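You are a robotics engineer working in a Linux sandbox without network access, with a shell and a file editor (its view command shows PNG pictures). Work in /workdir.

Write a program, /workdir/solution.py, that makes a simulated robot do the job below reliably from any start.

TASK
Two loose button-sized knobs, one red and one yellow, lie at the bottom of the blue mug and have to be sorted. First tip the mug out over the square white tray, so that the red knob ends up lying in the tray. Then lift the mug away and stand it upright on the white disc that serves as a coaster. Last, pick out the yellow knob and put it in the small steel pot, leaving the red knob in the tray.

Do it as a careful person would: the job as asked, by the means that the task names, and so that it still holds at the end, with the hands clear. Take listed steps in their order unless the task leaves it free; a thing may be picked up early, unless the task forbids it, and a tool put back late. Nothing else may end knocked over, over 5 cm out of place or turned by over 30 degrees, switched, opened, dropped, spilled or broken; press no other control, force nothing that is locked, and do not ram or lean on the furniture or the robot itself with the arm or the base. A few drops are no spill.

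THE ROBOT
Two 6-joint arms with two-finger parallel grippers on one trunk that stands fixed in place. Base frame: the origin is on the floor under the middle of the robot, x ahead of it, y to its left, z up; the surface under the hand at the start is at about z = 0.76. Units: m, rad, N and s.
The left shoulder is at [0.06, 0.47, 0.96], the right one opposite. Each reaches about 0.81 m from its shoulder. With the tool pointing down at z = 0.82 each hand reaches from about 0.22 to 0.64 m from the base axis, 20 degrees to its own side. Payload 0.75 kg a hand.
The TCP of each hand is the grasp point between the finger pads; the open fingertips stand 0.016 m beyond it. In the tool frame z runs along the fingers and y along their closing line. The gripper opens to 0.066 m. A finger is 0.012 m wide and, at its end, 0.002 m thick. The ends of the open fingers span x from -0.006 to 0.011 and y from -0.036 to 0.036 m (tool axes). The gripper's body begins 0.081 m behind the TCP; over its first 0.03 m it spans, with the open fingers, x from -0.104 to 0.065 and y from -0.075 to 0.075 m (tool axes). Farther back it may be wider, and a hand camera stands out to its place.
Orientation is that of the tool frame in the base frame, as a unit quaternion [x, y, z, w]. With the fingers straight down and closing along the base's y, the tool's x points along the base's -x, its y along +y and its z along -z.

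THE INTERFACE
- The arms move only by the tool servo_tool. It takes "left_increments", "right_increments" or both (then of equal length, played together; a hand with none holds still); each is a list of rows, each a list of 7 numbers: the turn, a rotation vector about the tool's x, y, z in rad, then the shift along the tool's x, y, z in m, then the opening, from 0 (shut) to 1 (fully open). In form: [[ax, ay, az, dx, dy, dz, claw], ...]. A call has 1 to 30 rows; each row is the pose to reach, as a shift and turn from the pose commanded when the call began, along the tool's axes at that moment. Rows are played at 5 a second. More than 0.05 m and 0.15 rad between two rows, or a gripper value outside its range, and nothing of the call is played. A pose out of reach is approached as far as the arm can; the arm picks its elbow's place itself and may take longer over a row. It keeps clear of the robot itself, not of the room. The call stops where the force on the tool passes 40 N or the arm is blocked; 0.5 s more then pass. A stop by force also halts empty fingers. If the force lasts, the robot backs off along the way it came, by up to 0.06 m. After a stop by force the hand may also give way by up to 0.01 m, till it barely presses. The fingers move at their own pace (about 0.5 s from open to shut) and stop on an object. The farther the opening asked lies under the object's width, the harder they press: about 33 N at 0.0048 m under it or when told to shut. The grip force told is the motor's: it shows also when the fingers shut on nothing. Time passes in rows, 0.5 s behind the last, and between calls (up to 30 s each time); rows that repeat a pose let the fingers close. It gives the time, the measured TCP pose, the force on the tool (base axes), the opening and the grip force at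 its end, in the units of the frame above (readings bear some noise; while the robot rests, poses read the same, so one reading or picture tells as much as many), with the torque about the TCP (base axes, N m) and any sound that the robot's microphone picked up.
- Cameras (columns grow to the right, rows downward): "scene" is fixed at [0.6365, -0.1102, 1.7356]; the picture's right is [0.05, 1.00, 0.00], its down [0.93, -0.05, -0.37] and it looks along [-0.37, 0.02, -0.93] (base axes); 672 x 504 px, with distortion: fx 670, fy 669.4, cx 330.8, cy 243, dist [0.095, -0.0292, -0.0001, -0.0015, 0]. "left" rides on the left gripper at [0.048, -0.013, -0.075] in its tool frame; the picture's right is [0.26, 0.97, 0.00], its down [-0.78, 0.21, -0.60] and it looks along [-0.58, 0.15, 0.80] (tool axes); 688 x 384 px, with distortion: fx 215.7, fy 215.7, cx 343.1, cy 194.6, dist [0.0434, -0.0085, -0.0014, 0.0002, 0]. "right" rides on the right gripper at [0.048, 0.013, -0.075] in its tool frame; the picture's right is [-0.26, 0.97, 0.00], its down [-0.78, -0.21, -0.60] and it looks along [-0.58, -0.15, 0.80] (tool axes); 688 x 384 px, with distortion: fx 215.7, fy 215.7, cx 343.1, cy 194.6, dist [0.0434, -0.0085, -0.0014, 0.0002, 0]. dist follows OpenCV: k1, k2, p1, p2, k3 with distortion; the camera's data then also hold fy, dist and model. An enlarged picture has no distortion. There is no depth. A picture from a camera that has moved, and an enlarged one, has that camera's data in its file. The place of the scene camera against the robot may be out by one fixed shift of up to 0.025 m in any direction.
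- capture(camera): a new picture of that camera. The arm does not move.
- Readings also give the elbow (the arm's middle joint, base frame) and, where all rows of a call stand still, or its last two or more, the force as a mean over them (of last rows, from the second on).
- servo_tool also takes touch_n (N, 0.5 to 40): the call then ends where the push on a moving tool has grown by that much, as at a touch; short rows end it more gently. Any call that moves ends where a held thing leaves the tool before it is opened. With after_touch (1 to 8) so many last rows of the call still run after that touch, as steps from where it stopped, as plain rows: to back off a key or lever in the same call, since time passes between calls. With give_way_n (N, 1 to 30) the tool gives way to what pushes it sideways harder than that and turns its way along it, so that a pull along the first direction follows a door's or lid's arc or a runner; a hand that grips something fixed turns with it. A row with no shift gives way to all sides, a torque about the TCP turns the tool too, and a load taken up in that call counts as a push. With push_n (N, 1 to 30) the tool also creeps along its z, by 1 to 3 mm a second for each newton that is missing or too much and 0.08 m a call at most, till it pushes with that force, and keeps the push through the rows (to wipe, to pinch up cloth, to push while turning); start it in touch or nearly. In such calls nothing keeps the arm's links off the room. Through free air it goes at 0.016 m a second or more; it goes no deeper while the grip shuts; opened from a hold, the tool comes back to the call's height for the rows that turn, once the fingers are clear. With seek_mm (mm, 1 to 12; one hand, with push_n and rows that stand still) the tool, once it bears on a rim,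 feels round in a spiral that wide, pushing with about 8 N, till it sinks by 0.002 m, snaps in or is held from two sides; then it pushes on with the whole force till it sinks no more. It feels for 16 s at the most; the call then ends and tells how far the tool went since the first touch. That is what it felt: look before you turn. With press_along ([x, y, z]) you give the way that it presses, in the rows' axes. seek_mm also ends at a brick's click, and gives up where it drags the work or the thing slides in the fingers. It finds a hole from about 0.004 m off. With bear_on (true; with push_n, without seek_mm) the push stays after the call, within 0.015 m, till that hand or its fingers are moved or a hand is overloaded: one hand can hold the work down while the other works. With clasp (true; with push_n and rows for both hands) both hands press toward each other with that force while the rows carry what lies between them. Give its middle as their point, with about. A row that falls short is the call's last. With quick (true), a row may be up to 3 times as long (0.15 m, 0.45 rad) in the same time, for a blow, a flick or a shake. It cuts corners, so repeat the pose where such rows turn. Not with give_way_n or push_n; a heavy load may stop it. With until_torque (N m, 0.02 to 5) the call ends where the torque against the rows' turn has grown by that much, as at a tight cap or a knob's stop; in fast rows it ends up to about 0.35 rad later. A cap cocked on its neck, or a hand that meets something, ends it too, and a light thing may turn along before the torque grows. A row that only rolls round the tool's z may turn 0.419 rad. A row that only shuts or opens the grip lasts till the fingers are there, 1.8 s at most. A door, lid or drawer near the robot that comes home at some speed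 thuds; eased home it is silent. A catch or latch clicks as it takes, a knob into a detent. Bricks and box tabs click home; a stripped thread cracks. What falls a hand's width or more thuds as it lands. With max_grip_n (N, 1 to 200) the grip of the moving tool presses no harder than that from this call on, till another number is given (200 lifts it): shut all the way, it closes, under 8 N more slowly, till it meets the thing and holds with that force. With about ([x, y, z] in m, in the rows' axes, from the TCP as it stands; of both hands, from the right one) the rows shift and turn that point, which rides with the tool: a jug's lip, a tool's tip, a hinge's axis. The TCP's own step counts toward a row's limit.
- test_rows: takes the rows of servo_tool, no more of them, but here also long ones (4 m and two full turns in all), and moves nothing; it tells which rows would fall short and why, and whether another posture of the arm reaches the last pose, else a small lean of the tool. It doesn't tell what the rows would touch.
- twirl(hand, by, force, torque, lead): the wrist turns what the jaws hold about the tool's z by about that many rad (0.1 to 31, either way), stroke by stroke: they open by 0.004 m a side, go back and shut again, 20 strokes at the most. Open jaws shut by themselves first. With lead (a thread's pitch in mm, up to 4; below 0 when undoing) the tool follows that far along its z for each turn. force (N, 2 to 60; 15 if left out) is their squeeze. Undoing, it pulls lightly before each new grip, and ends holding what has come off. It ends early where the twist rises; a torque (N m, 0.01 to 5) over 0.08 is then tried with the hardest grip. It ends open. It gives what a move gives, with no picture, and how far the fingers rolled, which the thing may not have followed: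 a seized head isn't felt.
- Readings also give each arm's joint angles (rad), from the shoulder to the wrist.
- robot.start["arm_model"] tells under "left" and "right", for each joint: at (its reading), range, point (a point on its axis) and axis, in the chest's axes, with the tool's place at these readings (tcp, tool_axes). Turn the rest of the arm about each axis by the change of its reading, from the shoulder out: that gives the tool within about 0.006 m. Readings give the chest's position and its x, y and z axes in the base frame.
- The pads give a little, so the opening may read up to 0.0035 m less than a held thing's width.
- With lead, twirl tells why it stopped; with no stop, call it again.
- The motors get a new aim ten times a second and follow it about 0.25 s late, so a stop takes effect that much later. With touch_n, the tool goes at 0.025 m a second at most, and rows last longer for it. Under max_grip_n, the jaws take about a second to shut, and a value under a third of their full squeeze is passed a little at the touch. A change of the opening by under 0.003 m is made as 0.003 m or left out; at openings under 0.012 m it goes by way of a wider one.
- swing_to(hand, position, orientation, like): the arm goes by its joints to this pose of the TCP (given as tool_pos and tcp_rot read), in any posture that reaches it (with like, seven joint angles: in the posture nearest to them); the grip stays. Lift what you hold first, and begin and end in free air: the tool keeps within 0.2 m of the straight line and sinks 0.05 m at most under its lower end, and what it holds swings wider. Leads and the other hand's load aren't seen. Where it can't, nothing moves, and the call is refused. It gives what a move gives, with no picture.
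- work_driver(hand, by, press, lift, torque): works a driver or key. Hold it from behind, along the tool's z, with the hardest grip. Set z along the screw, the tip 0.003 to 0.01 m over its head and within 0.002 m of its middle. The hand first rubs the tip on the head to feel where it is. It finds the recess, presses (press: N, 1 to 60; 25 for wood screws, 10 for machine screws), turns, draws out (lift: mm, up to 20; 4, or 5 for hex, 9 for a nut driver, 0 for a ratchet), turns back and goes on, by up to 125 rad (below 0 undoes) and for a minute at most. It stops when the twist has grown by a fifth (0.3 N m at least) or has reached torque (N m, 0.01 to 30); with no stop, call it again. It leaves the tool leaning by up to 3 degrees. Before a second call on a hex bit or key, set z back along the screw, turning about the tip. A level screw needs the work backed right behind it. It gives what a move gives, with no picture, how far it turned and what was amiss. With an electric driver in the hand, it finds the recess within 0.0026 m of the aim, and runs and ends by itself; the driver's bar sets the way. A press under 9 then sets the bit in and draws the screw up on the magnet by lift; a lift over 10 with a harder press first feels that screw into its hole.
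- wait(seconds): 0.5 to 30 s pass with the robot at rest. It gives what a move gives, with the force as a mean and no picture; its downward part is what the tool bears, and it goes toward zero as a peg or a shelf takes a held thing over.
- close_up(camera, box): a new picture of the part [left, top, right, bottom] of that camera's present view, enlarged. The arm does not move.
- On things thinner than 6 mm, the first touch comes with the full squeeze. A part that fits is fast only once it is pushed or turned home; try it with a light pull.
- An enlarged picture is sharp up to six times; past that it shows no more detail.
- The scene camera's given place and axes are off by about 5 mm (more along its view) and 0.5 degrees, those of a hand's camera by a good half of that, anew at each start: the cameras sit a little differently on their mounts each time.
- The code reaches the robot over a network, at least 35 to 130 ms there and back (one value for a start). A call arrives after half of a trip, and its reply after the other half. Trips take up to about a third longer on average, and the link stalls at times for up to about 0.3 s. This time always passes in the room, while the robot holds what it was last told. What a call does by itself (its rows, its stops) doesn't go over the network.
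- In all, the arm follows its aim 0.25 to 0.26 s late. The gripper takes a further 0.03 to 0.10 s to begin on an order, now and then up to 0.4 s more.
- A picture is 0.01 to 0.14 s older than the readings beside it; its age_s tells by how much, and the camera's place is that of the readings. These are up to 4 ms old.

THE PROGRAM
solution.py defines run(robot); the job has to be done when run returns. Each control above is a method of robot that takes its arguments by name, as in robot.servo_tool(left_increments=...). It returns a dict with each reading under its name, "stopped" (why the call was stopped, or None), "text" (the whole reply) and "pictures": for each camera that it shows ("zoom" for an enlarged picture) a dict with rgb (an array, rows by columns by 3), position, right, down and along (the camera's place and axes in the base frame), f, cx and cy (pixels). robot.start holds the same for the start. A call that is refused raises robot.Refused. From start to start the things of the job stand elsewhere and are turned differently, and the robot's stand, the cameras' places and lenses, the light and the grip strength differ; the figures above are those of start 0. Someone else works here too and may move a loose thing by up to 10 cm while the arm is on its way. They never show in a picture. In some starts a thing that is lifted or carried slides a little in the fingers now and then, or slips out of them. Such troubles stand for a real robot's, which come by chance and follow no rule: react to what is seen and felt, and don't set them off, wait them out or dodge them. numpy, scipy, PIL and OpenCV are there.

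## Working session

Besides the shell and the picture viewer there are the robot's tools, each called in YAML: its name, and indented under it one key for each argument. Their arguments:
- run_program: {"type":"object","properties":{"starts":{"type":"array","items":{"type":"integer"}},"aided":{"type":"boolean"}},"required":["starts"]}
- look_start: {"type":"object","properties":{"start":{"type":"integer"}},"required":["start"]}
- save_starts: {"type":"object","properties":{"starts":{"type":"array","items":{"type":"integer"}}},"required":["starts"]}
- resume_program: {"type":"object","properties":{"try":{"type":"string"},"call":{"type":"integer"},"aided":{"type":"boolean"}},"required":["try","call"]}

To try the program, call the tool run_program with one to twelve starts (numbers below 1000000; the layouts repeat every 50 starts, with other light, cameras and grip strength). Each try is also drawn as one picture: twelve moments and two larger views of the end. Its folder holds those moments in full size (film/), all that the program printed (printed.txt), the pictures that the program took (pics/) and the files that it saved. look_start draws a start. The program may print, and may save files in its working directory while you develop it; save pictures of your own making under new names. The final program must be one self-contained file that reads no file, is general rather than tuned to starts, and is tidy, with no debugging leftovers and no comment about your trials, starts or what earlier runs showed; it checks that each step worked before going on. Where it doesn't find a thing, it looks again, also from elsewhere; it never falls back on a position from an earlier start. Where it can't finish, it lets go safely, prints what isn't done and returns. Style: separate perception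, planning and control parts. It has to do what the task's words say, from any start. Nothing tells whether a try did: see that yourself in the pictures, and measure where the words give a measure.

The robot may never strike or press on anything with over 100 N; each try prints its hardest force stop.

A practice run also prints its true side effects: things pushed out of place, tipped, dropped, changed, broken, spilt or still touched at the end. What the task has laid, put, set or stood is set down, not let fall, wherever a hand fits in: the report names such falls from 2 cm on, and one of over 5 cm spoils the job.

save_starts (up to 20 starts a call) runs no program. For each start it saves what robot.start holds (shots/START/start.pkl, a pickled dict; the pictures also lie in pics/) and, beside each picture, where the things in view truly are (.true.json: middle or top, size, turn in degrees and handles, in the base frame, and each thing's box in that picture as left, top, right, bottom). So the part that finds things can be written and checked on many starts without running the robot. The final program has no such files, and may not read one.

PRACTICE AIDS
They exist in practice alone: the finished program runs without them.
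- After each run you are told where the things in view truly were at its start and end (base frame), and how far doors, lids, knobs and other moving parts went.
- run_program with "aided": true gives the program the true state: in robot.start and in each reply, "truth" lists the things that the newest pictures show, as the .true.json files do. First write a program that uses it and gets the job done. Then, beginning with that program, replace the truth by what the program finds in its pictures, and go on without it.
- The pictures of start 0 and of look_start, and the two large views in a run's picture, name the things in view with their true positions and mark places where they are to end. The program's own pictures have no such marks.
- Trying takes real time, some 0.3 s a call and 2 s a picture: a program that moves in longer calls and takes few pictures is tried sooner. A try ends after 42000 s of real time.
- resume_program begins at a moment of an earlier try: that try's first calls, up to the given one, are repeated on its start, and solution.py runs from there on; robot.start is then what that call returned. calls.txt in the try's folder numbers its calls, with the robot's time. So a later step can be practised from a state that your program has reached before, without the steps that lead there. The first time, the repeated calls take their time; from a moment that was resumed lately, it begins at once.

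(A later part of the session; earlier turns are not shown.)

```bash
cd /workdir && cat dev/src/c_plan.py
```

```text
# ======================================================================================
# Planning: the room as obstacles, ways through it, grips and places
# ======================================================================================

# Joint ranges, a little inside the true ones and away from a straight elbow or wrist.
LOWEST = np.array([-2.9, -1.7, 0.42, -2.9, 0.3, -2.9])
HIGHEST = np.array([2.9, 1.15, 2.95, 2.9, 2.1, 2.9])
# The devices behind the things, and the robot's own platform.
DEVICE_TOP, PLATFORM_FRONT, PLATFORM_TOP = 0.838, 0.19, 0.835
RIM_DEPTH, RIM_OPENING = 0.02, 0.034

Obstacle = namedtuple("Obstacle", "top distance")
Pinch = namedtuple("Pinch", "axes offset opening")


def lattice(low, high, spacing=0.015):
    """Points on the surface of a box."""
    axes = [np.linspace(a, b, int(np.ceil((b - a) / spacing)) + 1) for a, b in zip(low, high)]
    points = np.array(list(itertools.product(*axes)))
    return points[(np.isclose(points, low) | np.isclose(points, high)).any(axis=1)]


# Finger rail, hand camera, the bracket opposite it, and the housing, in the tool's frame.
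HAND_PARTS = [lattice((-0.037, -0.075, -0.118), (0.031, 0.075, -0.098)), lattice((0.034, -0.027, -0.105), (0.063, 0.027, -0.078)),
              lattice((-0.12, -0.023, -0.15), (-0.04, 0.023, -0.103)), lattice((-0.035, -0.032, -0.17), (0.03, 0.032, -0.12))]
MUG_POINTS = np.vstack([ring(MUG_RADIUS, height, 20)[0] for height in np.linspace(0, MUG_HEIGHT, 5)] + [np.zeros((1, 3))]
                       + [HANDLE + [0.005, s * 0.008, 0] for s in (1, -1)])


def finger_points(width):
    levels = np.linspace(FINGER[0][0], FINGER[-1][0], 16)
    table = np.array(FINGER[::-1]).T
    sections = [(z, np.interp(z, table[0], table[1]), np.interp(z, table[0], table[2])) for z in levels]
    return np.vstack([finger_corners(width, sign, sections) for sign in (1, -1)])


def hand_points(width, load=None):
    """The hand, and the points of what it holds, in the tool's frame."""
    return np.vstack([finger_points(width), *HAND_PARTS] + ([] if load is None else [load]))


def round_obstacle(centre, radius, top):
    return Obstacle(top, lambda p: np.hypot(*(p[:, :2] - centre[:2]).T) - radius)


class Room:
    """The obstacles as they stand now: shapes on the table, each up to its top."""

    def __init__(self, world, without=()):
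        self.world = world
        tray = inverse(world.thing("tray"))
        wall = (TRAY_HALF + TRAY_INNER) / 2

        def from_tray_middle(points):
            return np.abs(apply(tray, points)[:, :2]).max(axis=1)

        self.floors = [Obstacle(TABLE, lambda p: -np.ones(len(p))), Obstacle(TABLE + TRAY_FLOOR, lambda p: from_tray_middle(p) - wall)]
        self.obstacles = [Obstacle(TABLE + TRAY_HEIGHT, lambda p: np.abs(from_tray_middle(p) - wall) - (TRAY_HALF - wall)),
                          Obstacle(DEVICE_TOP, lambda p: world.free_span[1] - p[:, 0]),
                          Obstacle(PLATFORM_TOP, lambda p: p[:, 0] - PLATFORM_FRONT)]
        if "pot" not in without:
            self.obstacles.append(round_obstacle(world.place("pot"), POT_RADIUS + 0.001, TABLE + POT_HEIGHT))
        if "mug" in world.known and "mug" not in without:
            mug = world.thing("mug")
            self.obstacles += [round_obstacle(mug[:3, 3], MUG_RADIUS, mug[2, 3] + MUG_HEIGHT),
                               round_obstacle(apply(mug, 0.055 * X), 0.021, mug[2, 3] + 0.087)]
        self.obstacles += [round_obstacle(knob.centre, KNOB_RADIUS + 0.001, knob.centre[2] + KNOB_RADIUS)
                           for knob in world.knobs if knob not in without]

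    @staticmethod
    def spheres(side, tool, points):
        """Centres and radii that cover the hand's points, the wrist and the forearm."""
        options = postures(side, tool)
        wrist = tool[:3, 3] - HAND_LENGTH * tool[:3, 2]
        elbow = arm_chain(side, options[0])[0] if options else wrist
        arm = wrist + np.linspace(0, 0.6, 7)[:, None] * (elbow - wrist)
        return np.vstack([apply(tool, points), arm]), np.r_[np.zeros(len(points)), np.full(len(arm), 0.04)]

    def gap(self, centres, radii=0.0):
        """The least distance of spheres from the obstacles; the floors don't count."""
        gaps = []
        for top, distance in self.obstacles:
            beside, above = distance(centres), centres[:, 2] - top
            gaps.append((np.hypot(beside.clip(0), above.clip(0)) + np.maximum(beside, above).clip(None, 0) - radii).min())
        return min(gaps)

    def clearance(self, side, tool, points):
        return self.gap(*self.spheres(side, tool, points))

    def lowest(self, side, tool, points, margin):
        """The lowest height of the tool at which everything stays `margin` away from obstacles and floors."""
        centres, radii = self.spheres(side, tool, points)
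        rise = -np.inf
        for top, distance in self.floors + self.obstacles:
            square = (radii + margin) ** 2 - distance(centres).clip(0) ** 2
            rise = np.max((top + np.sqrt(square.clip(0)) - centres[:, 2])[square > 0], initial=rise)
        return tool[2, 3] + rise

    def raised(self, side, path, points, margin, slope=0.012):
        """The path, lifted where it comes too near anything, with ramps before and behind."""
        heights = np.array([max(tool[2, 3], self.lowest(side, tool, points, margin)) for tool in path])
        rises = heights - [tool[2, 3] for tool in path]
        index = np.arange(len(path))
        rises = (rises - slope * (np.abs(index[:, None] - index) - 1).clip(0)).max(axis=1)
        return [shifted(tool, rise * Z) for tool, rise in zip(path, rises)]


def within_limits(joints):
    return joints is not None and bool(((joints > LOWEST) & (joints < HIGHEST)).all())


def posture(world, side, tool):
    """The joint readings for a true pose of the tool, with the wrist bent the usual way; None if out of reach."""
    options = postures(side, tool)
    joints = world.joints_for(side, tool, options[0]) if options else None
    return joints if within_limits(joints) else None


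def strain(joints):
    """A measure that rises from 0 as the joints come near their limits."""
    return np.square((1 - np.minimum(joints - LOWEST, HIGHEST - joints) / 0.5).clip(0)).sum()


def track(world, side, path):
    """The postures along a path; None if it leaves the arm's reach or a joint would have to jump."""
    result = []
    for tool in path:
        result.append(posture(world, side, tool))
        if result[-1] is None or np.abs(result[-1] - result[-2:][0]).max() > 0.7:
            return None
    return result


def transit(room, side, start, goal, points, margin):
    """A way between two poses, led by the joints and lifted over what stands between; None if there is none."""
    world = room.world
    ends = [world.joints_for(side, tool, options[0]) for tool in (start, goal) for options in [postures(side, tool)] if options]
    if len(ends) < 2 or ends[0] is None or ends[1] is None:
        return None
    count = int(max(2, np.abs(ends[1] - ends[0]).max() / 0.13, np.linalg.norm((goal - start)[:3, 3]) / 0.02))
    path = []
    for share in np.linspace(0, 1, count + 1):
        tool = world.true_tool(side, ends[0] + share * (ends[1] - ends[0]))
        tool[2, 3] = start[2, 3] + share * (goal - start)[2, 3]
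        path.append(tool)
    path = room.raised(side, path, points, margin) + [goal]
    return path if all(postures(side, tool) for tool in path) and track(world, side, path[3:]) else None


def backed(tool, distance):
    return shifted(tool, -distance * tool[:3, 2])


def vantages(world, side, target, distance):
    """Poses from which the hand's camera has a clear view of a point, the steepest first."""
    outward = bearing(target - SHOULDER[side])
    for lean, swerve in sorted(itertools.product((-0.15, 0.1, 0.35, 0.6), (0, 0.6, -0.6)), key=lambda o: o[0] + 0.3 * abs(o[1])):
        axes = pointing(outward + swerve, lean)
        tool = pose(axes, target - axes @ (np.array([0.048, 0, -0.075]) + distance * unit(np.array([-0.2, 0, 1]))))
        joints = posture(world, side, tool)
        if joints is not None and joints[2] > LOWEST[2] + 0.15:
            yield tool


def rim_grips():
    """Upright pinches of the mug's wall, away from the handle, as the tool's pose in the mug's frame."""
    for azimuth, sign in itertools.product(np.radians(np.arange(60, 301, 15)), (1, -1)):
        outward = heading(azimuth)
        axes = np.c_[np.cross(sign * outward, -Z), sign * outward, -Z]
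        yield pose(axes, (MUG_RADIUS - 0.0025) * outward + (MUG_HEIGHT - RIM_DEPTH) * Z)


def rim_grip_cost(room, side, mug, grip, above=0.07):
    """How awkward it is to take or leave the mug so; infinite if it can't be done."""
    tool = mug @ grip
    joints = [posture(room.world, side, backed(tool, distance)) for distance in (0, above)]
    gap = room.clearance(side, tool, hand_points(RIM_OPENING)) if joints[0] is not None and joints[1] is not None else 0
    return strain(joints[1]) + 3 * max(0, 1 - gap / 0.025) ** 2 if gap > 0.004 else np.inf


def ranked(options):
    """From pairs of cost and choice, the possible choices, the cheapest first."""
    return [choice for cost, choice in sorted(options, key=lambda option: option[0]) if np.isfinite(cost)]


def plan_rim_grips(room, side):
    """Ways to take the standing mug, the best first."""
    mug = room.world.thing("mug")
    return ranked((rim_grip_cost(room, side, mug, grip) + 0.3 * grip[0, 3] / MUG_RADIUS, grip) for grip in rim_grips())


def plan_handover(room):
    """A free spot, in the tray or beside it, where the right hand can leave the mug and the left can take it."""
    world, options = room.world, []
    foot = ring(MUG_RADIUS, 0, 20)[0]
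    for x, y in itertools.product(np.arange(0.28, 0.46, 0.01), np.arange(-0.12, 0.14, 0.01)):
        spot = np.array([x, y, world.level([x, y])])
        gap = min(room.gap(spot + foot), np.hypot(*(spot - world.place("disc"))[:2]) - DISC_RADIUS - MUG_RADIUS)
        if gap > 0.012 and (spot[2] > TABLE or x > world.free_span[0] + MUG_RADIUS):
            reach = np.array([np.hypot(*(spot - shoulder)[:2]) for shoulder in SHOULDER.values()])
            options.append((np.square((reach - [0.5, 0.52]).clip(0) / 0.05).sum() + np.square(max(0, 0.045 - gap) / 0.015), spot))
    if not options:
        raise Failure("there is no room to set the mug down")
    return ranked(options)[0]


def plan_set_down(room, side, start, grip, spot):
    """A low way to stand the held mug on a spot: the path to above it, and the mug's pose there."""
    points, options = hand_points(MUG_WALL, apply(inverse(grip), MUG_POINTS)), []
    for yaw in np.arange(24) * np.pi / 12:
        mug = upright(spot, yaw)
        gap = room.gap(apply(mug, MUG_POINTS))
        cost = rim_grip_cost(room, side, mug, grip, 0.05) + 3 * max(0, 1 - gap / 0.025) ** 2 if gap > 0.004 else np.inf
        options.append((cost + 0.15 * np.linalg.norm(twist_between(start, mug @ grip)[:3]), (cost, mug)))
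    ways = []
    for cost, mug in ranked(options)[:10]:
        path = transit(room, side, start, backed(mug @ grip, 0.03), points, 0.02)
        if path:
            ways.append((cost + 0.01 * len(path) + 20 * max(step[2, 3] - path[-1][2, 3] for step in path), (path, mug)))
    return ranked(ways)[0] if ways else None


def tipped(grip, direction, tilt, lip):
    """The tool's pose with the mug's pinched side uppermost, its foot toward `direction` and its lip at a point."""
    azimuth = bearing(grip[:3, 3])
    axes = turn(Z * direction) @ turn(-Y * tilt) @ turn(-Z * azimuth)
    return pose(axes, lip - axes @ (MUG_HEIGHT * Z - MUG_RADIUS * heading(azimuth))) @ grip


def plan_tipping(room, side, start, grip):
    """A way to tip the held mug out low over the tray, in three parts: into line, up to level, and beyond."""
    world, points = room.world, hand_points(MUG_WALL, apply(inverse(grip), MUG_POINTS))
    tray, margin = world.thing("tray"), 0.011
    level, pouring, steepest = np.radians([96, 106, 120])

    def low(direction, tilt, lip, margin):
        tool = tipped(grip, direction, tilt, lip)
        for _ in range(2):
            tool[2, 3] = room.lowest(side, tool, points, margin)
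        return tool

    options = []
    for u, v, direction in itertools.product(*[np.linspace(-0.06, 0.06, 7)] * 2, np.radians(np.arange(-180, 180, 10))):
        lip = apply(tray, np.array([u, v, 0.05]))
        if np.cos(direction - bearing(lip - SHOULDER[side])) < 0:
            continue
        tool = tipped(grip, direction, pouring, lip)
        joints = posture(world, side, tool)
        if joints is not None:
            height = low(direction, pouring, lip, margin)[2, 3] - tool[2, 3]
            # The knobs shoot on beyond the lip; they should come down in the middle of the tray.
            miss = np.hypot(*(lip - 0.045 * heading(direction) - tray[:3, 3])[:2])
            options.append((height / 0.01 + (miss / 0.035) ** 2 + strain(joints), (direction, lip)))
    for direction, lip in ranked(options)[:60]:
        beyond = [low(direction, tilt, lip, margin) for tilt in np.arange(level, steepest, 0.035)]
        wrists = [backed(tool, HAND_LENGTH)[:3, 3] for tool in (start, beyond[0])]
        tilting = []
        for share in np.linspace(0, 1, 25):
            tool = tipped(grip, direction, share * level, lip)
            tool[:2, 3] = (wrists[0] + share * (wrists[1] - wrists[0]) + HAND_LENGTH * tool[:3, 2])[:2]
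            tool[2, 3] = room.lowest(side, tool, points, 0.028 - 0.012 * share ** 4)
            tilting.append(tool)
        tilting = room.raised(side, tilting, points, 0.016)
        if track(world, side, tilting + beyond):
            lining_up = transit(room, side, start, tilting[0], points, 0.02)
            if lining_up:
                return lining_up, tilting, beyond
    return None


def knob_pinch(knob, axes, offset):
    """The tool's pose with its fingertips just off the floor on both sides of a knob, `offset` along its x."""
    middle = knob.centre + offset * axes[:, 0]
    tip, half, _ = FINGER[0]
    beyond = (middle[2] - knob.points[:, 2].min() - 0.003 - half * abs(axes[2, 0])) / -axes[2, 2]
    return pose(axes, middle + (beyond - tip) * axes[:, 2])


def tool_axes(world, side, point):
    """The tool's axes with which a hand can come straight down to a point, or leaning, and their cost."""
    for azimuth, lean in itertools.product(np.arange(24) * np.pi / 12, (0, 0.22, -0.22, 0.45, -0.45, 0.65)):
        tool = pose(pointing(azimuth, lean), point)
        joints = [posture(world, side, backed(tool, distance)) for distance in (0.005, 0.07)]
        if joints[0] is not None and joints[1] is not None:
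            yield tool[:3, :3], 0.3 * strain(joints[0]) + (lean / 0.5) ** 2 + 0.05 * abs(joints[0][5])


def plan_knob_pinches(room, side, knob):
    """Ways to pinch a knob, as the tool's axes, its offset and the opening, the best first."""
    options = []
    for axes, cost in tool_axes(room.world, side, knob.centre):
        # A knob on its side is best taken by its flanks or by its ends.
        cost += 4 * (knob.place[:3, 2] @ axes[:, 1] * knob.place[:3, 2] @ np.cross(axes[:, 1], Z)) ** 2
        width = 2 * np.abs((knob.points - knob.centre) @ axes[:, 1]).max()
        for offset, play in itertools.product((0, 0.003, -0.003), (0.007, 0.004)):
            opening = width + 2 * play
            tool, points = knob_pinch(knob, axes, offset), np.vstack([hand_points(opening), finger_points(width)])
            gap = min(room.clearance(side, backed(tool, distance), points) for distance in (0, 0.02))
            if gap > 0.001:
                options.append((cost + 0.3 * (offset != 0) + 4 * max(0, 1 - min(gap, play) / 0.007) ** 2, Pinch(axes, offset, opening)))
    return ranked(options)


def plan_drags(room, side, knob):
    """Ways to pull a knob into the open with shut fingertips on its top: the tool's first and last pose."""
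    top = np.r_[knob.centre[:2], knob.points[:, 2].max()]
    low = np.r_[knob.centre[:2], knob.points[:, 2].min()]
    pulls = [0.03 * heading(angle) for angle in np.arange(16) * np.pi / 8]
    pull = max(pulls, key=lambda pull: sum(room.gap((low + share * pull)[None]) for share in (0.2, 0.5, 1)))
    options = []
    for axes, cost in tool_axes(room.world, side, top):
        tool = pose(axes, top - FINGER[0][0] * axes[:, 2] + FINGER[0][1] * abs(axes[2, 0]) * Z)
        gap = min(room.clearance(side, shifted(tool, share * pull), hand_points(0)) for share in (0, 1))
        if gap > 0.001 and posture(room.world, side, shifted(tool, pull)) is not None:
            options.append((3 * cost + 3 * max(0, 1 - gap / 0.007) ** 2, (tool, shifted(tool, pull))))
    return ranked(options)


def plan_clear_spots(room):
    """Spots on the tray's floor that are clear all round and that both hands reach, the best first."""
    options = []
    for spot in room.world.inside("tray").spots[::17]:
        reach = max(np.hypot(*(spot - shoulder)[:2]) for shoulder in SHOULDER.values())
        options.append((reach / 0.05 + (max(0, 0.06 - room.gap(spot[None])) / 0.012) ** 2, spot))
    return ranked(options)


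def plan_lowering(room, side, start, point, points, hover):
    """A way to bring the tool to `hover` over a point, fingers down: the path, and the tool's pose at the point."""
    options = [(cost + 0.1 * np.linalg.norm(turn_vector(axes @ start[:3, :3].T)) + 30 * (1 + axes[2, 2]), pose(axes, point))
               for axes, cost in tool_axes(room.world, side, point)]
    for tool in ranked(options)[:12]:
        path = transit(room, side, start, shifted(tool, hover * Z), points, 0.015)
        if path:
            return path, tool
    return None


def plan_showing(room, side, start, grip, points, eye):
    """A way to turn the cap of a held knob toward an eye, low over the tray."""
    options = []
    for azimuth, lean, roll in itertools.product(np.arange(12) * np.pi / 6, (1.4, 1.7, 2.0), np.arange(4) * np.pi / 2):
        tool = pose(pointing(azimuth, lean) @ turn(Z * roll), room.world.place("tray") + 0.1 * Z)
        tool[2, 3] = room.lowest(side, tool, points, 0.025)
        facing, joints = (tool @ inverse(grip))[:3, 2] @ unit(eye - tool[:3, 3]), posture(room.world, side, tool)
        if facing > 0.25 and joints is not None:
            options.append((strain(joints) + 10 * tool[2, 3] - 2 * facing, tool))
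    paths = (transit(room, side, start, tool, points, 0.02) for tool in ranked(options))
    return next((path for path in paths if path), None)
```

```bash
cd /workdir && cat dev/src/d_control.py; cat dev/drv.py dev/wrap.py dev/sum.sh dev/lg.sh dev/build.sh dev/ed.py
```

```text
# ======================================================================================
# Control: the hands and the cameras
# ======================================================================================

# What a hand holds, and the tool's pose in that thing's frame.
Hold = namedtuple("Hold", "name grip")


def reading_of(reply, side):
    tool = pose(Rotation.from_quat(reply[side + "_tcp_rot"]).as_matrix(), reply[side + "_tool_pos"])
    return Reading(side, np.delete(reply[side + "_joint angles"], 2), tool, reply[side + "_width"])


class Hand:
    """One arm. Its methods take true poses and make up for the sag and friction of the soft joints."""

    def __init__(self, robot, world, side):
        self.robot, self.world, self.side = robot, world, side
        self.reading = reading_of(robot.start, side)
        self.aim = self.reading.tool
        self.opening = 1.0
        # The way each joint last moved, and what it has lagged beyond the expected drag.
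        self.sense, self.trim = np.zeros(6), np.zeros(6)
        self.hold = None

    @property
    def tool(self):
        return self.world.true_tool(self.side, self.reading.joints)

    @property
    def load(self):
        """The points of what it holds, in the tool's frame."""
        return self.hold and apply(inverse(self.hold.grip), MUG_POINTS if self.hold.name == "mug" else KNOB_POINTS)

    @property
    def points(self):
        return hand_points(max(self.reading.width, self.opening * FULL_OPENING), self.load)

    @property
    def slipped(self):
        return self.hold is not None and self.reading.width < (0.002 if self.hold.name == "mug" else 0.009)

    def bodies(self):
        """The arm's parts, each as points round a convex body."""
        elbow, wrist, _ = arm_chain(self.side, self.reading.joints)
        ball = lattice(np.full(3, -0.04), np.full(3, 0.04), 0.08)
        parts = [finger_points(self.reading.width), *HAND_PARTS]
        return ([apply(self.tool, part + 0.008 * unit(part - part.mean(axis=0))) for part in parts]
                + [np.vstack([a + ball, b + ball]) for a, b in ((SHOULDER[self.side], elbow), (elbow, wrist))])

    def command_for(self, joints):
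        """What the arm has to be told so that it comes to rest at these readings."""
        _, wrist, tool = arm_chain(self.side, joints)
        laden = self.hold is not None and self.hold.name == "mug"
        lever = np.hypot(*((wrist + tool[:3, 3]) / 2 - SHOULDER[self.side])[:2]) * (1 + 0.2 * laden)
        sag = np.array([0, -0.053 * lever, -0.0066 * (1 + laden), 0, 0, 0])
        friction = np.array([0.001, 0.04 * lever, 0.008, 0.002, 0.003, 0.002])
        return tool_at(self.side, joints + sag + friction * self.sense + self.trim)

    def play(self, aims, **options):
        """Send poses, as the arm reads them, to the robot. Tells whether it went all the way."""
        for first in range(0, len(aims), 30):
            steps = [inverse(self.aim) @ aim for aim in aims[first:first + 30]]
            rows = [[*turn_vector(step[:3, :3]).tolist(), *step[:3, 3].tolist(), self.opening] for step in steps]
            reply = self.robot.servo_tool(**{self.side + "_increments": rows}, **options)
            self.reading, self.aim = reading_of(reply, self.side), aims[first + len(steps) - 1]
            halted = reply["stopped"] or "out of reach" in reply["text"]
            if halted:
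                self.aim, self.trim = self.reading.tool, np.zeros(6)
            if self.slipped:
                raise Setback("the %s slipped from the fingers" % self.hold.name)
            if halted:
                return False
        return True

    def follow(self, path, step=0.03, angle=0.14):
        """Move along straight lines through true poses, by at most `step` and `angle` a row."""
        joints = turning_point = self.reading.joints
        aims, last = [self.aim], self.tool
        for goal in path:
            for tool in between(last, goal, step, angle):
                joints = self.world.joints_for(self.side, tool, joints)
                if joints is None:
                    return False
                moves = np.abs(joints - turning_point) > 0.003
                self.sense = np.where(moves, np.sign(joints - turning_point), self.sense)
                turning_point = np.where(moves, joints, turning_point)
                aims += between(aims[-1], self.command_for(joints), 0.045, 0.145)
            last = goal
        return self.play(aims[1:] + aims[-1:])

    def settle(self, goal, within, tries=5):
        """Correct what lag is left till the tool is at the goal. For free air only."""
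        for _ in range(tries):
            error = twist_between(self.tool, goal)
            if np.linalg.norm(error[3:]) < within and np.linalg.norm(error[:3]) < 0.03:
                return True
            joints = self.world.joints_for(self.side, goal, self.reading.joints)
            if joints is None:
                return False
            self.trim = (self.trim + 0.6 * (joints - self.reading.joints)).clip(-0.025, 0.025)
            if not self.follow([goal]):
                return False
        return np.linalg.norm((self.tool - goal)[:3, 3]) < within + 0.004

    def move(self, path, within=None, **pace):
        """Follow a path that has to be there and to be gone in full; `within` is how near to come to its end."""
        if not (path and self.follow(path, **pace) and (within is None or self.settle(path[-1], within))):
            raise Setback("the %s arm can't get there" % self.side)

    def relax(self):
        """Stop pressing on whatever the hand has met."""
        self.sense = np.zeros(6)
        aim = self.command_for(self.reading.joints)
        self.play(between(self.aim, aim, 0.045, 0.145))

    def grip(self, width):
        """Open or shut the fingers to a width; returns the width they come to."""
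        self.opening = float(np.clip(width / FULL_OPENING, 0, 1))
        self.play([self.aim] * 3)
        return self.reading.width


class Cameras:
    """Takes pictures, blanks out the arms in them, and passes what they show to the world."""

    def __init__(self, robot, world, hands):
        self.robot, self.world, self.hands = robot, world, hands

    def view(self, name, box=None):
        if box is None:
            picture = self.robot.capture(camera=name)["pictures"][name]
        else:
            picture = self.robot.close_up(camera=name, box=box)["pictures"]["zoom"]
        return View(picture, self.hands[name].reading if name in self.hands else None)

    def without_arms(self, view):
        camera = self.world.camera(view)
        for hand in self.hands.values():
            for body in ([] if view.reading is hand.reading else hand.bodies()) + ([apply(hand.tool, hand.load)] if hand.hold else []):
                view.hide(body, camera)
        return view

    def look(self, name, *wanted):
        """Update the world from a new picture; returns the names of what it showed."""
        return self.world.observe(self.without_arms(self.view(name)), wanted)

    def zoom(self, name, points):
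        """Update the world from a new picture, and enlarge what it shows round these points; None if it doesn't."""
        view = self.without_arms(self.view(name))
        self.world.observe(view)
        reach = np.vstack([points + 0.018 * corner for corner in (X + Z, Y + Z, -X, -Y)])
        pixels = view.project(reach, self.world.camera(view))
        low, high = np.maximum(pixels.min(axis=0), 0), np.minimum(pixels.max(axis=0), view.size - 1)
        return self.view(name, np.r_[low, high].astype(int).tolist()) if (high - low).min() > 20 else None

    def knobs_in(self, name, area):
        """The knobs that a camera sees in the area that `area()` gives."""
        view = self.zoom(name, area().spots) if len(area().spots) else None
        return find_knobs(self.without_arms(view), self.world.camera(view), area()) if view else []


import sys; sys.path.insert(0,'/workdir/dev')
from wrap import *
import whole
def run(robot):
    robot=instrument(robot)
    try: whole.run(robot)
    except Exception: log(traceback.format_exc());print('CRASH')
    log('END #%d t=%.0f'%(robot.n,robot.t))
"""dev-only logging wrapper round the robot and the job"""
import sys,copy,pickle,builtins,time,traceback,functools; sys.path.insert(0,'/workdir/dev')
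import whole
from whole import *
from t_world import truths,err
np.set_printoptions(precision=3,suppress=True,linewidth=200)
def log(*a):
    with open('log.txt','a') as f: builtins.print(*a,file=f)
class Spy:
    def __init__(s,robot): s.r=robot;s.start=robot.start;s.n=0;s.t=0;s.truth=None;s.Refused=robot.Refused
    def __getattr__(s,name):
        f=getattr(s.r,name)
        def call(**k):
            r=f(**k);s.n+=1;s.t=r.get('time',s.t)
            if name in('capture','close_up'): s.truth=r.get('truth')
            else:
                s.force={k:np.linalg.norm(r[k+'_force']) for k in('left','right')}
                extra=[l[:230] for l in r['text'].split('\n') if not l.startswith(('left_','right_','chest','time','right joints allow','left joints allow','stops so far'))]
                if extra or r['stopped']: log('   !! #%d t=%.1f'%(s.n,s.t),r['stopped'],extra)
            return r
        return call
def brief(truth):
    o=''
    for t in truth or []:
        if 'centre' in t and t['name'] in('mug','spare knob'): o+=' | %s %.3f %.3f %.3f t%d y%d'%(t['name'][-4:],*t['centre'],t['tilt'],t['yaw'])
    return o
def instrument(robot,keep=False):
    spy=Spy(robot);views=[]
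    def wrapm(cls,name,after):
        f=getattr(cls,name)
        @functools.wraps(f)
        def g(self,*a,**k):
            t0=time.process_time()
            if cls is whole.Job: log('> %s #%d t=%.1f'%(name,spy.n,spy.t),*[getattr(x,'side',x) for x in a if isinstance(x,(str,whole.Hand))])
            r=f(self,*a,**k)
            if after: after(self,a,k,r,time.process_time()-t0)
            return r
        setattr(cls,name,g)
    for n,f in list(vars(whole.Job).items()):
        if callable(f) and not isinstance(f,staticmethod) and not n.startswith('_') and n not in('travel','way','others','unconfirmed','nearer_hand','pinches','mug_grip','mug_is_on_disc','colours_are_clear','make_room','park','overlook','spot_knobs','work'): wrapm(whole.Job,n,None)
    def moved(h,goal,tag,r):
        e=twist_between(goal,h.tool)
        log('   %s %s #%d %s at'%(h.side[0],tag,spy.n,'' if r else 'FAILED'),goal[:3,3],'err',(e[3:]*1e3).round(1),'%.1f°'%np.degrees(np.linalg.norm(e[:3])),'q',h.reading.joints.round(1),'w %.1f F %.0f'%(h.reading.width*1e3,spy.force[h.side]))
    depth=[0];st=whole.Hand.settle
    def settle(h,goal,*a,**k):
        depth[0]+=1;n=spy.n;r=st(h,goal,*a,**k);depth[0]-=1
        if spy.n>n: moved(h,goal,'settle x%d'%(spy.n-n),r)
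        return r
    whole.Hand.settle=settle
    wrapm(whole.Hand,'follow',lambda h,a,k,r,dt: depth[0] or moved(h,a[0][-1],'follow',r))
    wrapm(whole.Hand,'grip',lambda h,a,k,r,dt: log('   grip %.3f -> %.4f'%(a[0],r)))
    def looked(W,a,k,r,dt):
        v=a[0];log('   look #%d'%spy.n,v.reading.side if v.reading else 'scene',list(a[1]) if len(a)>1 else '','->',','.join(sorted(r)),'|',err(W,truths(spy.truth or [])),brief(spy.truth))
    wrapm(whole.World,'observe',looked)
    vi=whole.View.__init__
    def vinit(v,picture,reading=None):
        vi(v,picture,reading);v.picture=picture
    whole.View.__init__=vinit
    ob=whole.World.observe
    def observe(W,v,wanted=()):
        dump('look',v,W,wanted=list(wanted))
        return ob(W,v,wanted)
    whole.World.observe=observe
    def dump(tag,v,W,**k):
        pic=dict(v.picture);pic['rgb']=cv2.imencode('.png',pic['rgb'])[1]
        with open('looks.pkl','ab') as f: pickle.dump(dict(tag=tag,n=spy.n,picture=pic,reading=v.reading and tuple(v.reading),clear=cv2.imencode('.png',v.clear)[1],world=copy.deepcopy({**W.__dict__,'knobs':[(k.place,k.yellowness) for k in W.knobs]}),truth=spy.truth,**k),f)
    spy.dump=dump
    fk=whole.find_knobs
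    def find_knobs(v,cam,area):
        dump('knob',v,spy.world,area=tuple(area));r=fk(v,cam,area)
        log('   knobs #%d'%spy.n,v.reading.side if v.reading else 'scene','->',*['%s t%d y%d'%(k.centre,np.degrees(np.arccos(k.place[2,2])),k.yellowness) for k in r],brief([t for t in spy.truth or [] if t['name']!='mug']));return r
    whole.find_knobs=find_knobs
    hm=whole.held_mug
    def held_mug(v,cam,grip):
        dump('held',v,spy.world,grip=grip);r=hm(v,cam,grip)
        log('   held #%d'%spy.n,None if r is None else 'depth %.1f'%((.095-r[2,3])*1e3)+' turn %s'%np.degrees(turn_vector((inverse(grip)@r)[:3,:3])).round(1),brief(spy.truth));return r
    whole.held_mug=held_mug
    wi=whole.World.__init__
    def winit(W): wi(W);spy.world=W
    whole.World.__init__=winit
    whole.print=lambda *a: log('PRINT #%d t=%.0f'%(spy.n,spy.t),*a)
    return spy
#!/bin/bash
# sum.sh RUN : setbacks, stops, last knob sightings
for d in $(ls -d /workdir/runs/$1* | sort -V); do echo "== ${d##*/} $(tail -1 $d/log.txt) maxF $(grep -oE ' F [0-9]+' $d/log.txt | cut -c4- | sort -n | tail -1) | $(grep -oE '^> (shift_knob|drag_knob|show_knob|lay_knob|right_mug)' $d/log.txt | cut -c3- | tr '\n' ' ')"
grep -E '^(PRINT|Traceback|[A-Za-z]*Error)|!!' $d/log.txt | grep -v "heard: thud'\]$" | sed -E 's/ +/ /g; s/; the commanded pose is now.*//' | cut -c1-150 | head -${2:-8}; done
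#!/bin/bash
# lg.sh RUN [from line pattern] [to pattern] [width]
f=$(ls -d /workdir/runs/$1*|head -1)/log.txt
sed -n "/${2:-.}/,/${3:-^END}/p" $f | sed -E 's/ +/ /g; s/ q \[[^]]*\]//; s/\| tray.*pot [-0-9. ]+//; s/; the commanded pose is now.*//; s/0\.([0-9]{3})/.\1/g' | cut -c1-${4:-170}
#!/bin/bash
# concatenate parts
cd /workdir
cat dev/src/*.py > dev/whole.py
if [ "$1" = final ]; then cp dev/whole.py solution.py; fi
def sub(p,*pairs):
    import glob
    p=glob.glob('/workdir/dev/src/%s*'%p)[0];s=open(p).read()
    for a,b in zip(pairs[::2],pairs[1::2]):
        assert s.count(a)==1,(p,a,s.count(a))
        s=s.replace(a,b)
    open(p,'w').write(s)
```

```bash
cd /workdir && cat dev/src/e_job.py
```

```text
# ======================================================================================
# The job
# ======================================================================================

# The tool's height over the table at which the fingers still clear the pot's rim.
POT_DEPTH = 0.044
# The least difference in yellowness that tells the knobs apart, in square millimetres.
CLEAR_COLOUR = 20


class Job:
    """The steps of the job. Each looks before it acts and checks what came of it."""

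    def __init__(self, robot):
        self.robot, self.world = robot, World()
        self.hands = {side: Hand(robot, self.world, side) for side in SHOULDER}
        self.left, self.right = self.hands["left"], self.hands["right"]
        self.cameras = Cameras(robot, self.world, self.hands)
        self.steps = {"find the things": self.survey, "tip the mug out over the tray": self.tip_mug,
                      "stand the mug on the disc": self.rest_mug, "put the yellow knob in the pot": self.sort_knobs}
        self.to_do = list(self.steps)
        # The way back from pouring, which the next step begins with.
        self.way_back = []

    def work(self):
        setbacks = 0
        while self.to_do:
            try:
                self.steps[self.to_do[0]]()
                del self.to_do[0]
            except Setback as setback:
                setbacks += 1
                if setbacks > 14:
                    raise
                print("Trying again: %s." % setback)
                self.recover()

    def recover(self):
        """Take account of what has slipped, and draw the empty hands back."""
        for hand in self.hands.values():
            if hand.slipped:
                if hand.hold.name == "mug":
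                    self.leave_mug(hand, 0.03)
                hand.hold = None
            if hand.hold is None:
                if hand.tool[2, 3] < TABLE + 0.16:
                    hand.follow([shifted(backed(hand.tool, 0.04), 0.03 * Z)], step=0.015)
                self.park(hand)

    def give_up(self):
        """Set down whatever is still held, and draw the hands back."""
        for hand in self.hands.values():
            if hand.hold and not hand.slipped:
                if hand.hold.name == "mug":
                    self.stand_mug(hand, plan_handover(Room(self.world)))
                else:
                    self.lay_knob(hand, 0.0)
        self.recover()

    # ---- moving and looking ----

    @staticmethod
    def lookout(side, x=0.23, y=0.32, z=1.17, lean=0.2, inward=0.3):
        """A pose high on a hand's own side, from which its camera overlooks the table."""
        sign = np.sign(SHOULDER[side][1])
        return pose(pointing(-sign * inward, lean), [x, sign * y, z])

    def way(self, hand, goal, margin=0.025):
        return transit(Room(self.world), hand.side, hand.tool, goal, hand.points, margin)

    def travel(self, hand, goal):
        path = self.way(hand, goal)
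        return path is not None and hand.follow(path, step=0.04)

    def park(self, hand):
        hand.opening = 1.0
        goal = self.lookout(hand.side)
        if np.linalg.norm((hand.tool - goal)[:3, 3]) > 0.05 and not self.travel(hand, goal):
            hand.follow([shifted(hand.tool, 0.1 * Z), goal])

    def make_room(self, hand):
        """Get the other arm out of this one's way."""
        self.park(self.left if hand is self.right else self.right)

    def survey(self):
        """Find all four things, from as many places as it takes."""
        for hand in self.hands.values():
            hand.follow([self.lookout(hand.side)], step=0.04)
        for place in (None, (0.26, 0.2, 1.12, 0.15, 0.0), (0.3, 0.36, 1.08, 0.0, 0.6), (0.22, 0.25, 1.2, 0.35, -0.2)):
            for name in ("right", "left", "scene") if place else ("scene", "right", "left"):
                if place and name in self.hands:
                    self.hands[name].follow([self.lookout(name, *place)], step=0.04)
                self.cameras.look(name, *self.unconfirmed())
            if place and not self.unconfirmed():
                break
        if self.world.known != set(OUTLINES):
            raise Failure("not found: " + ", ".join(sorted(set(OUTLINES) - self.world.known)))
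        self.world.widen_free_span()

    def unconfirmed(self):
        return [name for name in OUTLINES if len(self.world.witnesses[name]) < 2]

    def overlook(self, hand, target, distance, choice=0):
        """Bring a point before a hand's camera; tells whether that could be done."""
        self.make_room(hand)
        hand.opening = 1.0
        options = list(vantages(self.world, hand.side, target, distance))
        return bool(options) and self.travel(hand, options[choice % len(options)])

    def locate(self, hand, name, distance=0.3):
        """Bring a thing before a hand's camera, looking from elsewhere if it isn't where it was."""
        handle_seen = name != "mug"
        for attempt in range(6):
            target = self.world.place(name) + 0.04 * Z
            arrived = self.overlook(hand, target, distance + 0.02 * attempt, attempt)
            seen = self.cameras.look(hand.side, name) if arrived else set()
            handle_seen |= "handle" in seen
            if not (name in seen and handle_seen):
                for other in self.others(hand):
                    handle_seen |= "handle" in self.cameras.look(other, *({name} - seen))
            if name in seen and handle_seen and np.hypot(*(self.world.place(name) - target)[:2]) < 0.04:
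                return
        raise Failure("the %s can't be found" % name)

    def others(self, hand):
        """The cameras that a hand doesn't carry."""
        return ["scene"] + [side for side in self.hands if side != hand.side]

    def confirm(self, name, cameras, within=0.015):
        """Make sure, with the first of these cameras that sees it, that a thing hasn't been moved."""
        before = self.world.place(name)
        any(name in self.cameras.look(camera, name) for camera in cameras)
        if np.linalg.norm(self.world.place(name) - before) > within:
            raise Setback("the %s has been moved" % name)

    # ---- the mug ----

    def take_mug(self, hand, suits):
        """Pinch the mug's wall, by a grip that suits, and lift it a little."""
        self.locate(hand, "mug")
        self.world.widen_free_span()
        grip = self.mug_grip(hand, suits)
        if grip is None:
            raise Setback("the %s hand can't reach the mug" % hand.side)
        self.close_in(hand, grip)
        tool = self.world.thing("mug") @ grip
        hand.move([tool], step=0.012)
        hand.settle(tool, 0.003, tries=2)
        if not 0.002 < hand.grip(0) < 0.009:
            hand.grip(RIM_OPENING)
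            raise Setback("the fingers missed the mug's wall")
        self.world.known.discard("mug")
        hand.hold = Hold("mug", grip)
        hand.move([backed(tool, 0.03)], step=0.008)

    def mug_grip(self, hand, suits):
        room = Room(self.world, without=["mug"])
        return next((grip for grip in plan_rim_grips(room, hand.side) if suits(room, grip)), None)

    def close_in(self, hand, grip):
        """Come down to just over the mug's rim, watching that it stays where it was."""
        planned = self.world.thing("mug")
        hand.opening = RIM_OPENING / FULL_OPENING
        for height in (0.075, 0.05):
            goal = backed(self.world.thing("mug") @ grip, height)
            hand.move(self.way(hand, goal) if height > 0.06 else [goal], 0.004)
            seen = self.cameras.look(hand.side)
            shift = twist_between(planned, self.world.thing("mug"))
            if "mug" not in seen and height < 0.06 or np.linalg.norm(shift[3:]) > 0.02 or abs(shift[2]) > 0.3:
                raise Setback("the mug is not where it was")
        hand.move([backed(self.world.thing("mug") @ grip, 0.05)], 0.0025)

    def check_hold(self, hand):
        """See how the mug sits in the fingers now; tells whether it is still held deep."""
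        view = self.cameras.view(hand.side)
        grip = held_mug(view, self.world.mount(view), hand.hold.grip)
        if grip is not None:
            hand.hold = Hold("mug", grip)
        return hand.hold.grip[2, 3] < MUG_HEIGHT - 0.4 * RIM_DEPTH

    def leave_mug(self, hand, spread):
        """Take the mug to stand where the hand has last held it."""
        mug = hand.tool @ inverse(hand.hold.grip)
        self.world.assume("mug", [*apply(mug, MUG_HEIGHT / 2 * Z)[:2], bearing(mug[:3, 0])], [spread, spread, 25 * spread])
        hand.hold = None

    def stand_mug(self, hand, spot, before_landing=lambda: None):
        """Carry the mug low to a spot, set it down there and rise out of it."""
        self.check_hold(hand)
        way = plan_set_down(Room(self.world), hand.side, hand.tool, hand.hold.grip, spot)
        if way is None:
            raise Failure("there is no way to set the mug down")
        path, mug = way
        hand.move(path, step=0.02, angle=0.1)
        before_landing()
        self.check_hold(hand)
        tool = mug @ hand.hold.grip
        hand.move([backed(tool, 0.025)], 0.003)
        hand.move([backed(tool, 0.01)], step=0.007)
        hand.follow([backed(tool, -0.008)], step=0.004)
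        hand.relax()
        self.leave_mug(hand, 0.006)
        hand.grip(RIM_OPENING)
        hand.follow([backed(hand.tool, 0.065)], step=0.015)

    def hold_mug(self, suits=lambda room, grip: True):
        """Have the mug in the left hand. If that can't reach it, the right hand first brings it nearer."""
        if self.left.hold:
            return
        if self.right.hold or self.mug_grip(self.left, suits) is None:
            if not self.right.hold:
                self.take_mug(self.right, lambda room, grip: True)
            self.confirm("tray", self.others(self.right), np.inf)
            self.stand_mug(self.right, plan_handover(Room(self.world)), lambda: self.confirm("tray", self.others(self.right)))
        self.take_mug(self.left, suits)

    def tip_mug(self):
        hand = self.left
        self.hold_mug(lambda room, grip: plan_tipping(room, hand.side, backed(self.world.thing("mug") @ grip, 0.03), grip))
        self.confirm("tray", self.others(hand), np.inf)
        plan = self.check_hold(hand) and plan_tipping(Room(self.world), hand.side, hand.tool, hand.hold.grip)
        if not plan:
            self.stand_mug(hand, plan_handover(Room(self.world)))
            raise Setback("the mug needs a new grip")
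        lining_up, tilting, beyond = plan
        hand.move(lining_up, step=0.02, angle=0.1)
        self.confirm("tray", self.others(hand))
        hand.move(tilting, step=0.015, angle=0.055)
        hand.settle(tilting[-1], 0.004)
        hand.move(beyond[:8], angle=0.012)
        hand.move(beyond[8:], angle=0.03)
        self.robot.wait(seconds=1.0)
        self.way_back = [shifted(tool, 0.015 * Z) for tool in (tilting + beyond)[::-1]]

    def mug_is_on_disc(self):
        return "mug" in self.world.known and np.hypot(*(self.world.place("mug") - self.world.place("disc"))[:2]) < 0.014

    def rest_mug(self):
        hand, way_back, self.way_back = self.left, self.way_back, []
        if way_back:
            hand.follow(way_back, step=0.015, angle=0.055)
        if not self.mug_is_on_disc():
            self.hold_mug()
            self.confirm("disc", self.others(hand), np.inf)
            self.stand_mug(hand, self.world.place("disc") + DISC_HEIGHT * Z, lambda: self.confirm("disc", ["scene", "left"]))
        self.locate(hand, "mug")
        self.confirm("disc", ["left", "scene"], np.inf)
        if not self.mug_is_on_disc():
            raise Setback("the mug is off the middle of the disc")

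    # ---- the knobs ----

    def spot_knobs(self, camera, area):
        return self.world.note_knobs(self.cameras.knobs_in(camera, area))

    def nearer_hand(self, point):
        return self.left if point[1] > -0.05 else self.right

    def holds_knob(self, name):
        """Look into the pot or the mug for a knob."""
        for choice in range(3):
            self.locate(self.left, name)
            if self.overlook(self.left, self.world.place(name), 0.24, choice) and \
                    self.cameras.knobs_in("left", lambda: self.world.inside(name)):
                return True
        return False

    def count_knobs(self):
        """Account for both knobs. Leaves those that lie in the open in the world; returns how many are in the pot."""
        world, seen = self.world, Counter()
        self.park(self.left)
        self.make_room(self.left)
        self.confirm("tray", ["scene", "right", "left"], np.inf)
        for camera in ("right", "left", "scene"):
            seen.update(self.spot_knobs(camera, lambda: world.inside("tray")))
        potted = len(seen) < 2 and self.holds_knob("pot")
        for corner in itertools.product((-0.06, 0.06), repeat=2):
            target = apply(world.thing("tray"), np.array([*corner, 0]))
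            hand = self.nearer_hand(target)
            if len(seen) + potted < 2 and self.overlook(hand, target, 0.27):
                seen.update(self.spot_knobs(hand.side, lambda: world.inside("tray")))
        world.knobs = [knob for knob, _ in seen.most_common(2)]
        if len(seen) + potted < 2 and self.holds_knob("mug"):
            self.to_do = list(self.steps)[1:]
            raise Setback("a knob is still in the mug")
        middles = [np.array([x, y, TABLE]) for x in (0.29, 0.46) for y in np.arange(-0.42, 0.5, 0.17)]
        for middle in sorted(middles, key=lambda point: np.linalg.norm(point - (world.place("tray") + world.place("pot")) / 2)):
            hand = self.nearer_hand(middle)
            if len(world.knobs) + potted < 2 and self.overlook(hand, middle, 0.3):
                self.spot_knobs(hand.side, lambda: world.on_table(middle, 0.1))
        if len(world.knobs) + potted != 2:
            raise Setback("the two knobs can't be made out")
        return potted

    def colours_are_clear(self):
        return np.ptp([knob.yellowness for knob in self.world.knobs]) > CLEAR_COLOUR

    def sort_knobs(self):
        world = self.world
        for _ in range(8):
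            potted = self.count_knobs()
            for choice, knob in itertools.product((0, 4), [] if potted else list(world.knobs)):
                hand = self.nearer_hand(knob.centre)
                if not self.colours_are_clear() and self.overlook(hand, knob.centre, 0.19, choice):
                    self.spot_knobs(hand.side, lambda: world.around(knob))
            red, *yellow = sorted(world.knobs, key=lambda knob: knob.yellowness)
            if potted and red.yellowness > CLEAR_COLOUR:
                raise Failure("the wrong knob is in the pot")
            if not world.in_tray(red.centre):
                self.shift_knob(red)
            elif yellow:
                self.pot_knob(yellow[0])
            elif self.mug_is_on_disc():
                return
            else:
                self.to_do = list(self.steps)[2:]
                raise Setback("the mug is no longer on the disc")
        raise Failure("the knobs can't be sorted")

    def pinches(self, hand, knob):
        return plan_knob_pinches(Room(self.world, without=[knob]), hand.side, knob)

    def pot_knob(self, knob):
        """Bring the knob that is taken for the yellow one to the pot, or at least nearer to that."""
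        hand, clear = self.left, self.colours_are_clear()
        if not self.pinches(hand, knob):
            return self.shift_knob(knob)
        self.take_knob(hand, knob)
        if not clear:
            knob.yellowness += self.show_knob(hand)
            if knob.yellowness < CLEAR_COLOUR:
                return self.lay_knob(hand, knob.yellowness)
        self.confirm("pot", self.others(hand), np.inf)
        for _ in range(3):
            before = self.world.place("pot")
            way = plan_lowering(Room(self.world), hand.side, hand.tool, before + POT_DEPTH * Z, hand.points, 0.08)
            hand.move(way and way[0], 0.004, step=0.025, angle=0.12)
            seen = any("pot" in self.cameras.look(camera, "pot") for camera in [hand.side] + self.others(hand))
            if seen and np.linalg.norm(self.world.place("pot") - before) < 0.015:
                return self.release_knob(hand, pose(way[1][:3, :3], self.world.place("pot") + POT_DEPTH * Z), 0.075)
        self.lay_knob(hand, knob.yellowness)

    def shift_knob(self, knob):
        """Bring a knob to a clear spot in the tray, or drag it free if no hand can pinch it."""
        for hand in (self.left, self.right):
            if self.pinches(hand, knob):
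                self.take_knob(hand, knob)
                return self.lay_knob(hand, knob.yellowness)
        for hand in sorted(self.hands.values(), key=lambda hand: np.linalg.norm(knob.centre - SHOULDER[hand.side])):
            if plan_drags(Room(self.world, without=[knob]), hand.side, knob):
                return self.drag_knob(hand, knob)
        raise Failure("a knob can't be reached")

    def hover(self, hand, knob, plan):
        """Come to just short of the pose that `plan()` gives for a knob, correcting by sight. Returns that pose."""
        self.make_room(hand)
        for _ in range(4):
            tool = plan()
            goal = backed(tool, 0.045)
            near = np.abs(twist_between(hand.tool, goal) / [0.2, 0.2, 0.2, 0.015, 0.015, 0.015]).max() < 1
            hand.move([goal] if near else self.way(hand, goal, 0.015), 0.002)
            if knob not in self.spot_knobs(hand.side, lambda: self.world.around(knob)):
                raise Setback("the knob is not where it was")
            error = twist_between(tool, plan())
            if np.linalg.norm(error[:3]) < 0.01 and np.linalg.norm(error[3:]) < 0.003:
                break
        return plan()

    def take_knob(self, hand, knob):
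        """Pinch a knob and lift it a little."""
        def plan():
            options = self.pinches(hand, knob)
            if not options:
                raise Setback("the knob can't be pinched")
            pinch = min(options[:4], key=lambda option: round(np.linalg.norm(turn_vector(option.axes @ hand.tool[:3, :3].T)), 2))
            hand.opening = pinch.opening / FULL_OPENING
            return knob_pinch(knob, pinch.axes, pinch.offset)

        tool = self.hover(hand, knob, plan)
        hand.move([backed(tool, 0.03)], 0.0015, step=0.01)
        hand.move([tool], step=0.007)
        hand.settle(tool, 0.002, tries=2)
        opening = hand.reading.width
        if not 0.012 < hand.grip(0) < 0.026:
            hand.grip(opening)
            raise Setback("the fingers missed the knob")
        self.world.knobs.remove(knob)
        hand.hold = Hold("knob", inverse(knob.place) @ tool)
        hand.move([backed(tool, 0.035)], step=0.01)
        if not any("tray" in self.cameras.look(camera) for camera in ["scene", *self.hands]):
            self.release_knob(hand, tool, 0.035)
            raise Setback("the tray came up with the knob")

    def drag_knob(self, hand, knob):
        def plan():
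            options = plan_drags(Room(self.world, without=[knob]), hand.side, knob)
            if not options:
                raise Setback("the knob can't be dragged")
            return min(options[:3], key=lambda option: round(np.linalg.norm(turn_vector((option[0] @ inverse(hand.tool))[:3, :3])), 2))

        self.hover(hand, knob, lambda: plan()[0])
        first, last = plan()
        hand.opening = 0.0
        hand.move([shifted(first, 0.012 * Z)], 0.0015, step=0.01)
        hand.follow([shifted(first, -0.005 * Z), shifted(last, -0.005 * Z), shifted(last, 0.04 * Z)], step=0.004)

    def show_knob(self, hand):
        """Turn the held knob's cap to the scene camera; returns its yellowness."""
        eye = self.world.camera(self.cameras.view("scene"))[:3, 3]
        hand.move(plan_showing(Room(self.world), hand.side, hand.tool, hand.hold.grip, hand.points, eye))
        view = self.cameras.zoom("scene", hand.tool[None, :3, 3] + [[0.02, 0.02, 0], [-0.02, -0.02, 0]])
        knob = apply(hand.tool @ inverse(hand.hold.grip), 1.8 * KNOB_POINTS)
        return yellowness(view, self.world.camera(view), knob) if view else 0.0

    def lay_knob(self, hand, colour):
        """Put the held knob down on a clear spot in the tray."""
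        room = Room(self.world)
        spot = plan_clear_spots(room)[0]
        way = plan_lowering(room, hand.side, hand.tool, spot + (hand.load[:, 2].max() + 0.001) * Z, hand.points, 0.04)
        hand.move(way and way[0], 0.003, step=0.025, angle=0.12)
        self.release_knob(hand, way[1], 0.04)
        self.world.knobs.append(Knob(shifted(STANCES[0], spot), colour))

    def release_knob(self, hand, tool, hover):
        """Go straight down to a pose, open the fingers a little, and rise again."""
        hand.move([shifted(tool, hover * Z)], 0.002)
        hand.move([tool], step=0.01)
        hand.settle(tool, 0.002, tries=2)
        hand.hold = None
        hand.grip(hand.reading.width + 0.008)
        hand.move([shifted(tool, hover * Z)], step=0.015)


def run(robot):
    job = Job(robot)
    try:
        job.work()
        for hand in job.hands.values():
            job.park(hand)
    except (Failure, robot.Refused) as failure:
        print("Stopping: %s. Not done: %s." % (failure, "; ".join(job.to_do) or "draw the hands back"))
        try:
            job.give_up()
        except (Failure, robot.Refused) as second:
            print("The hands could not be cleared: %s." % second)
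```

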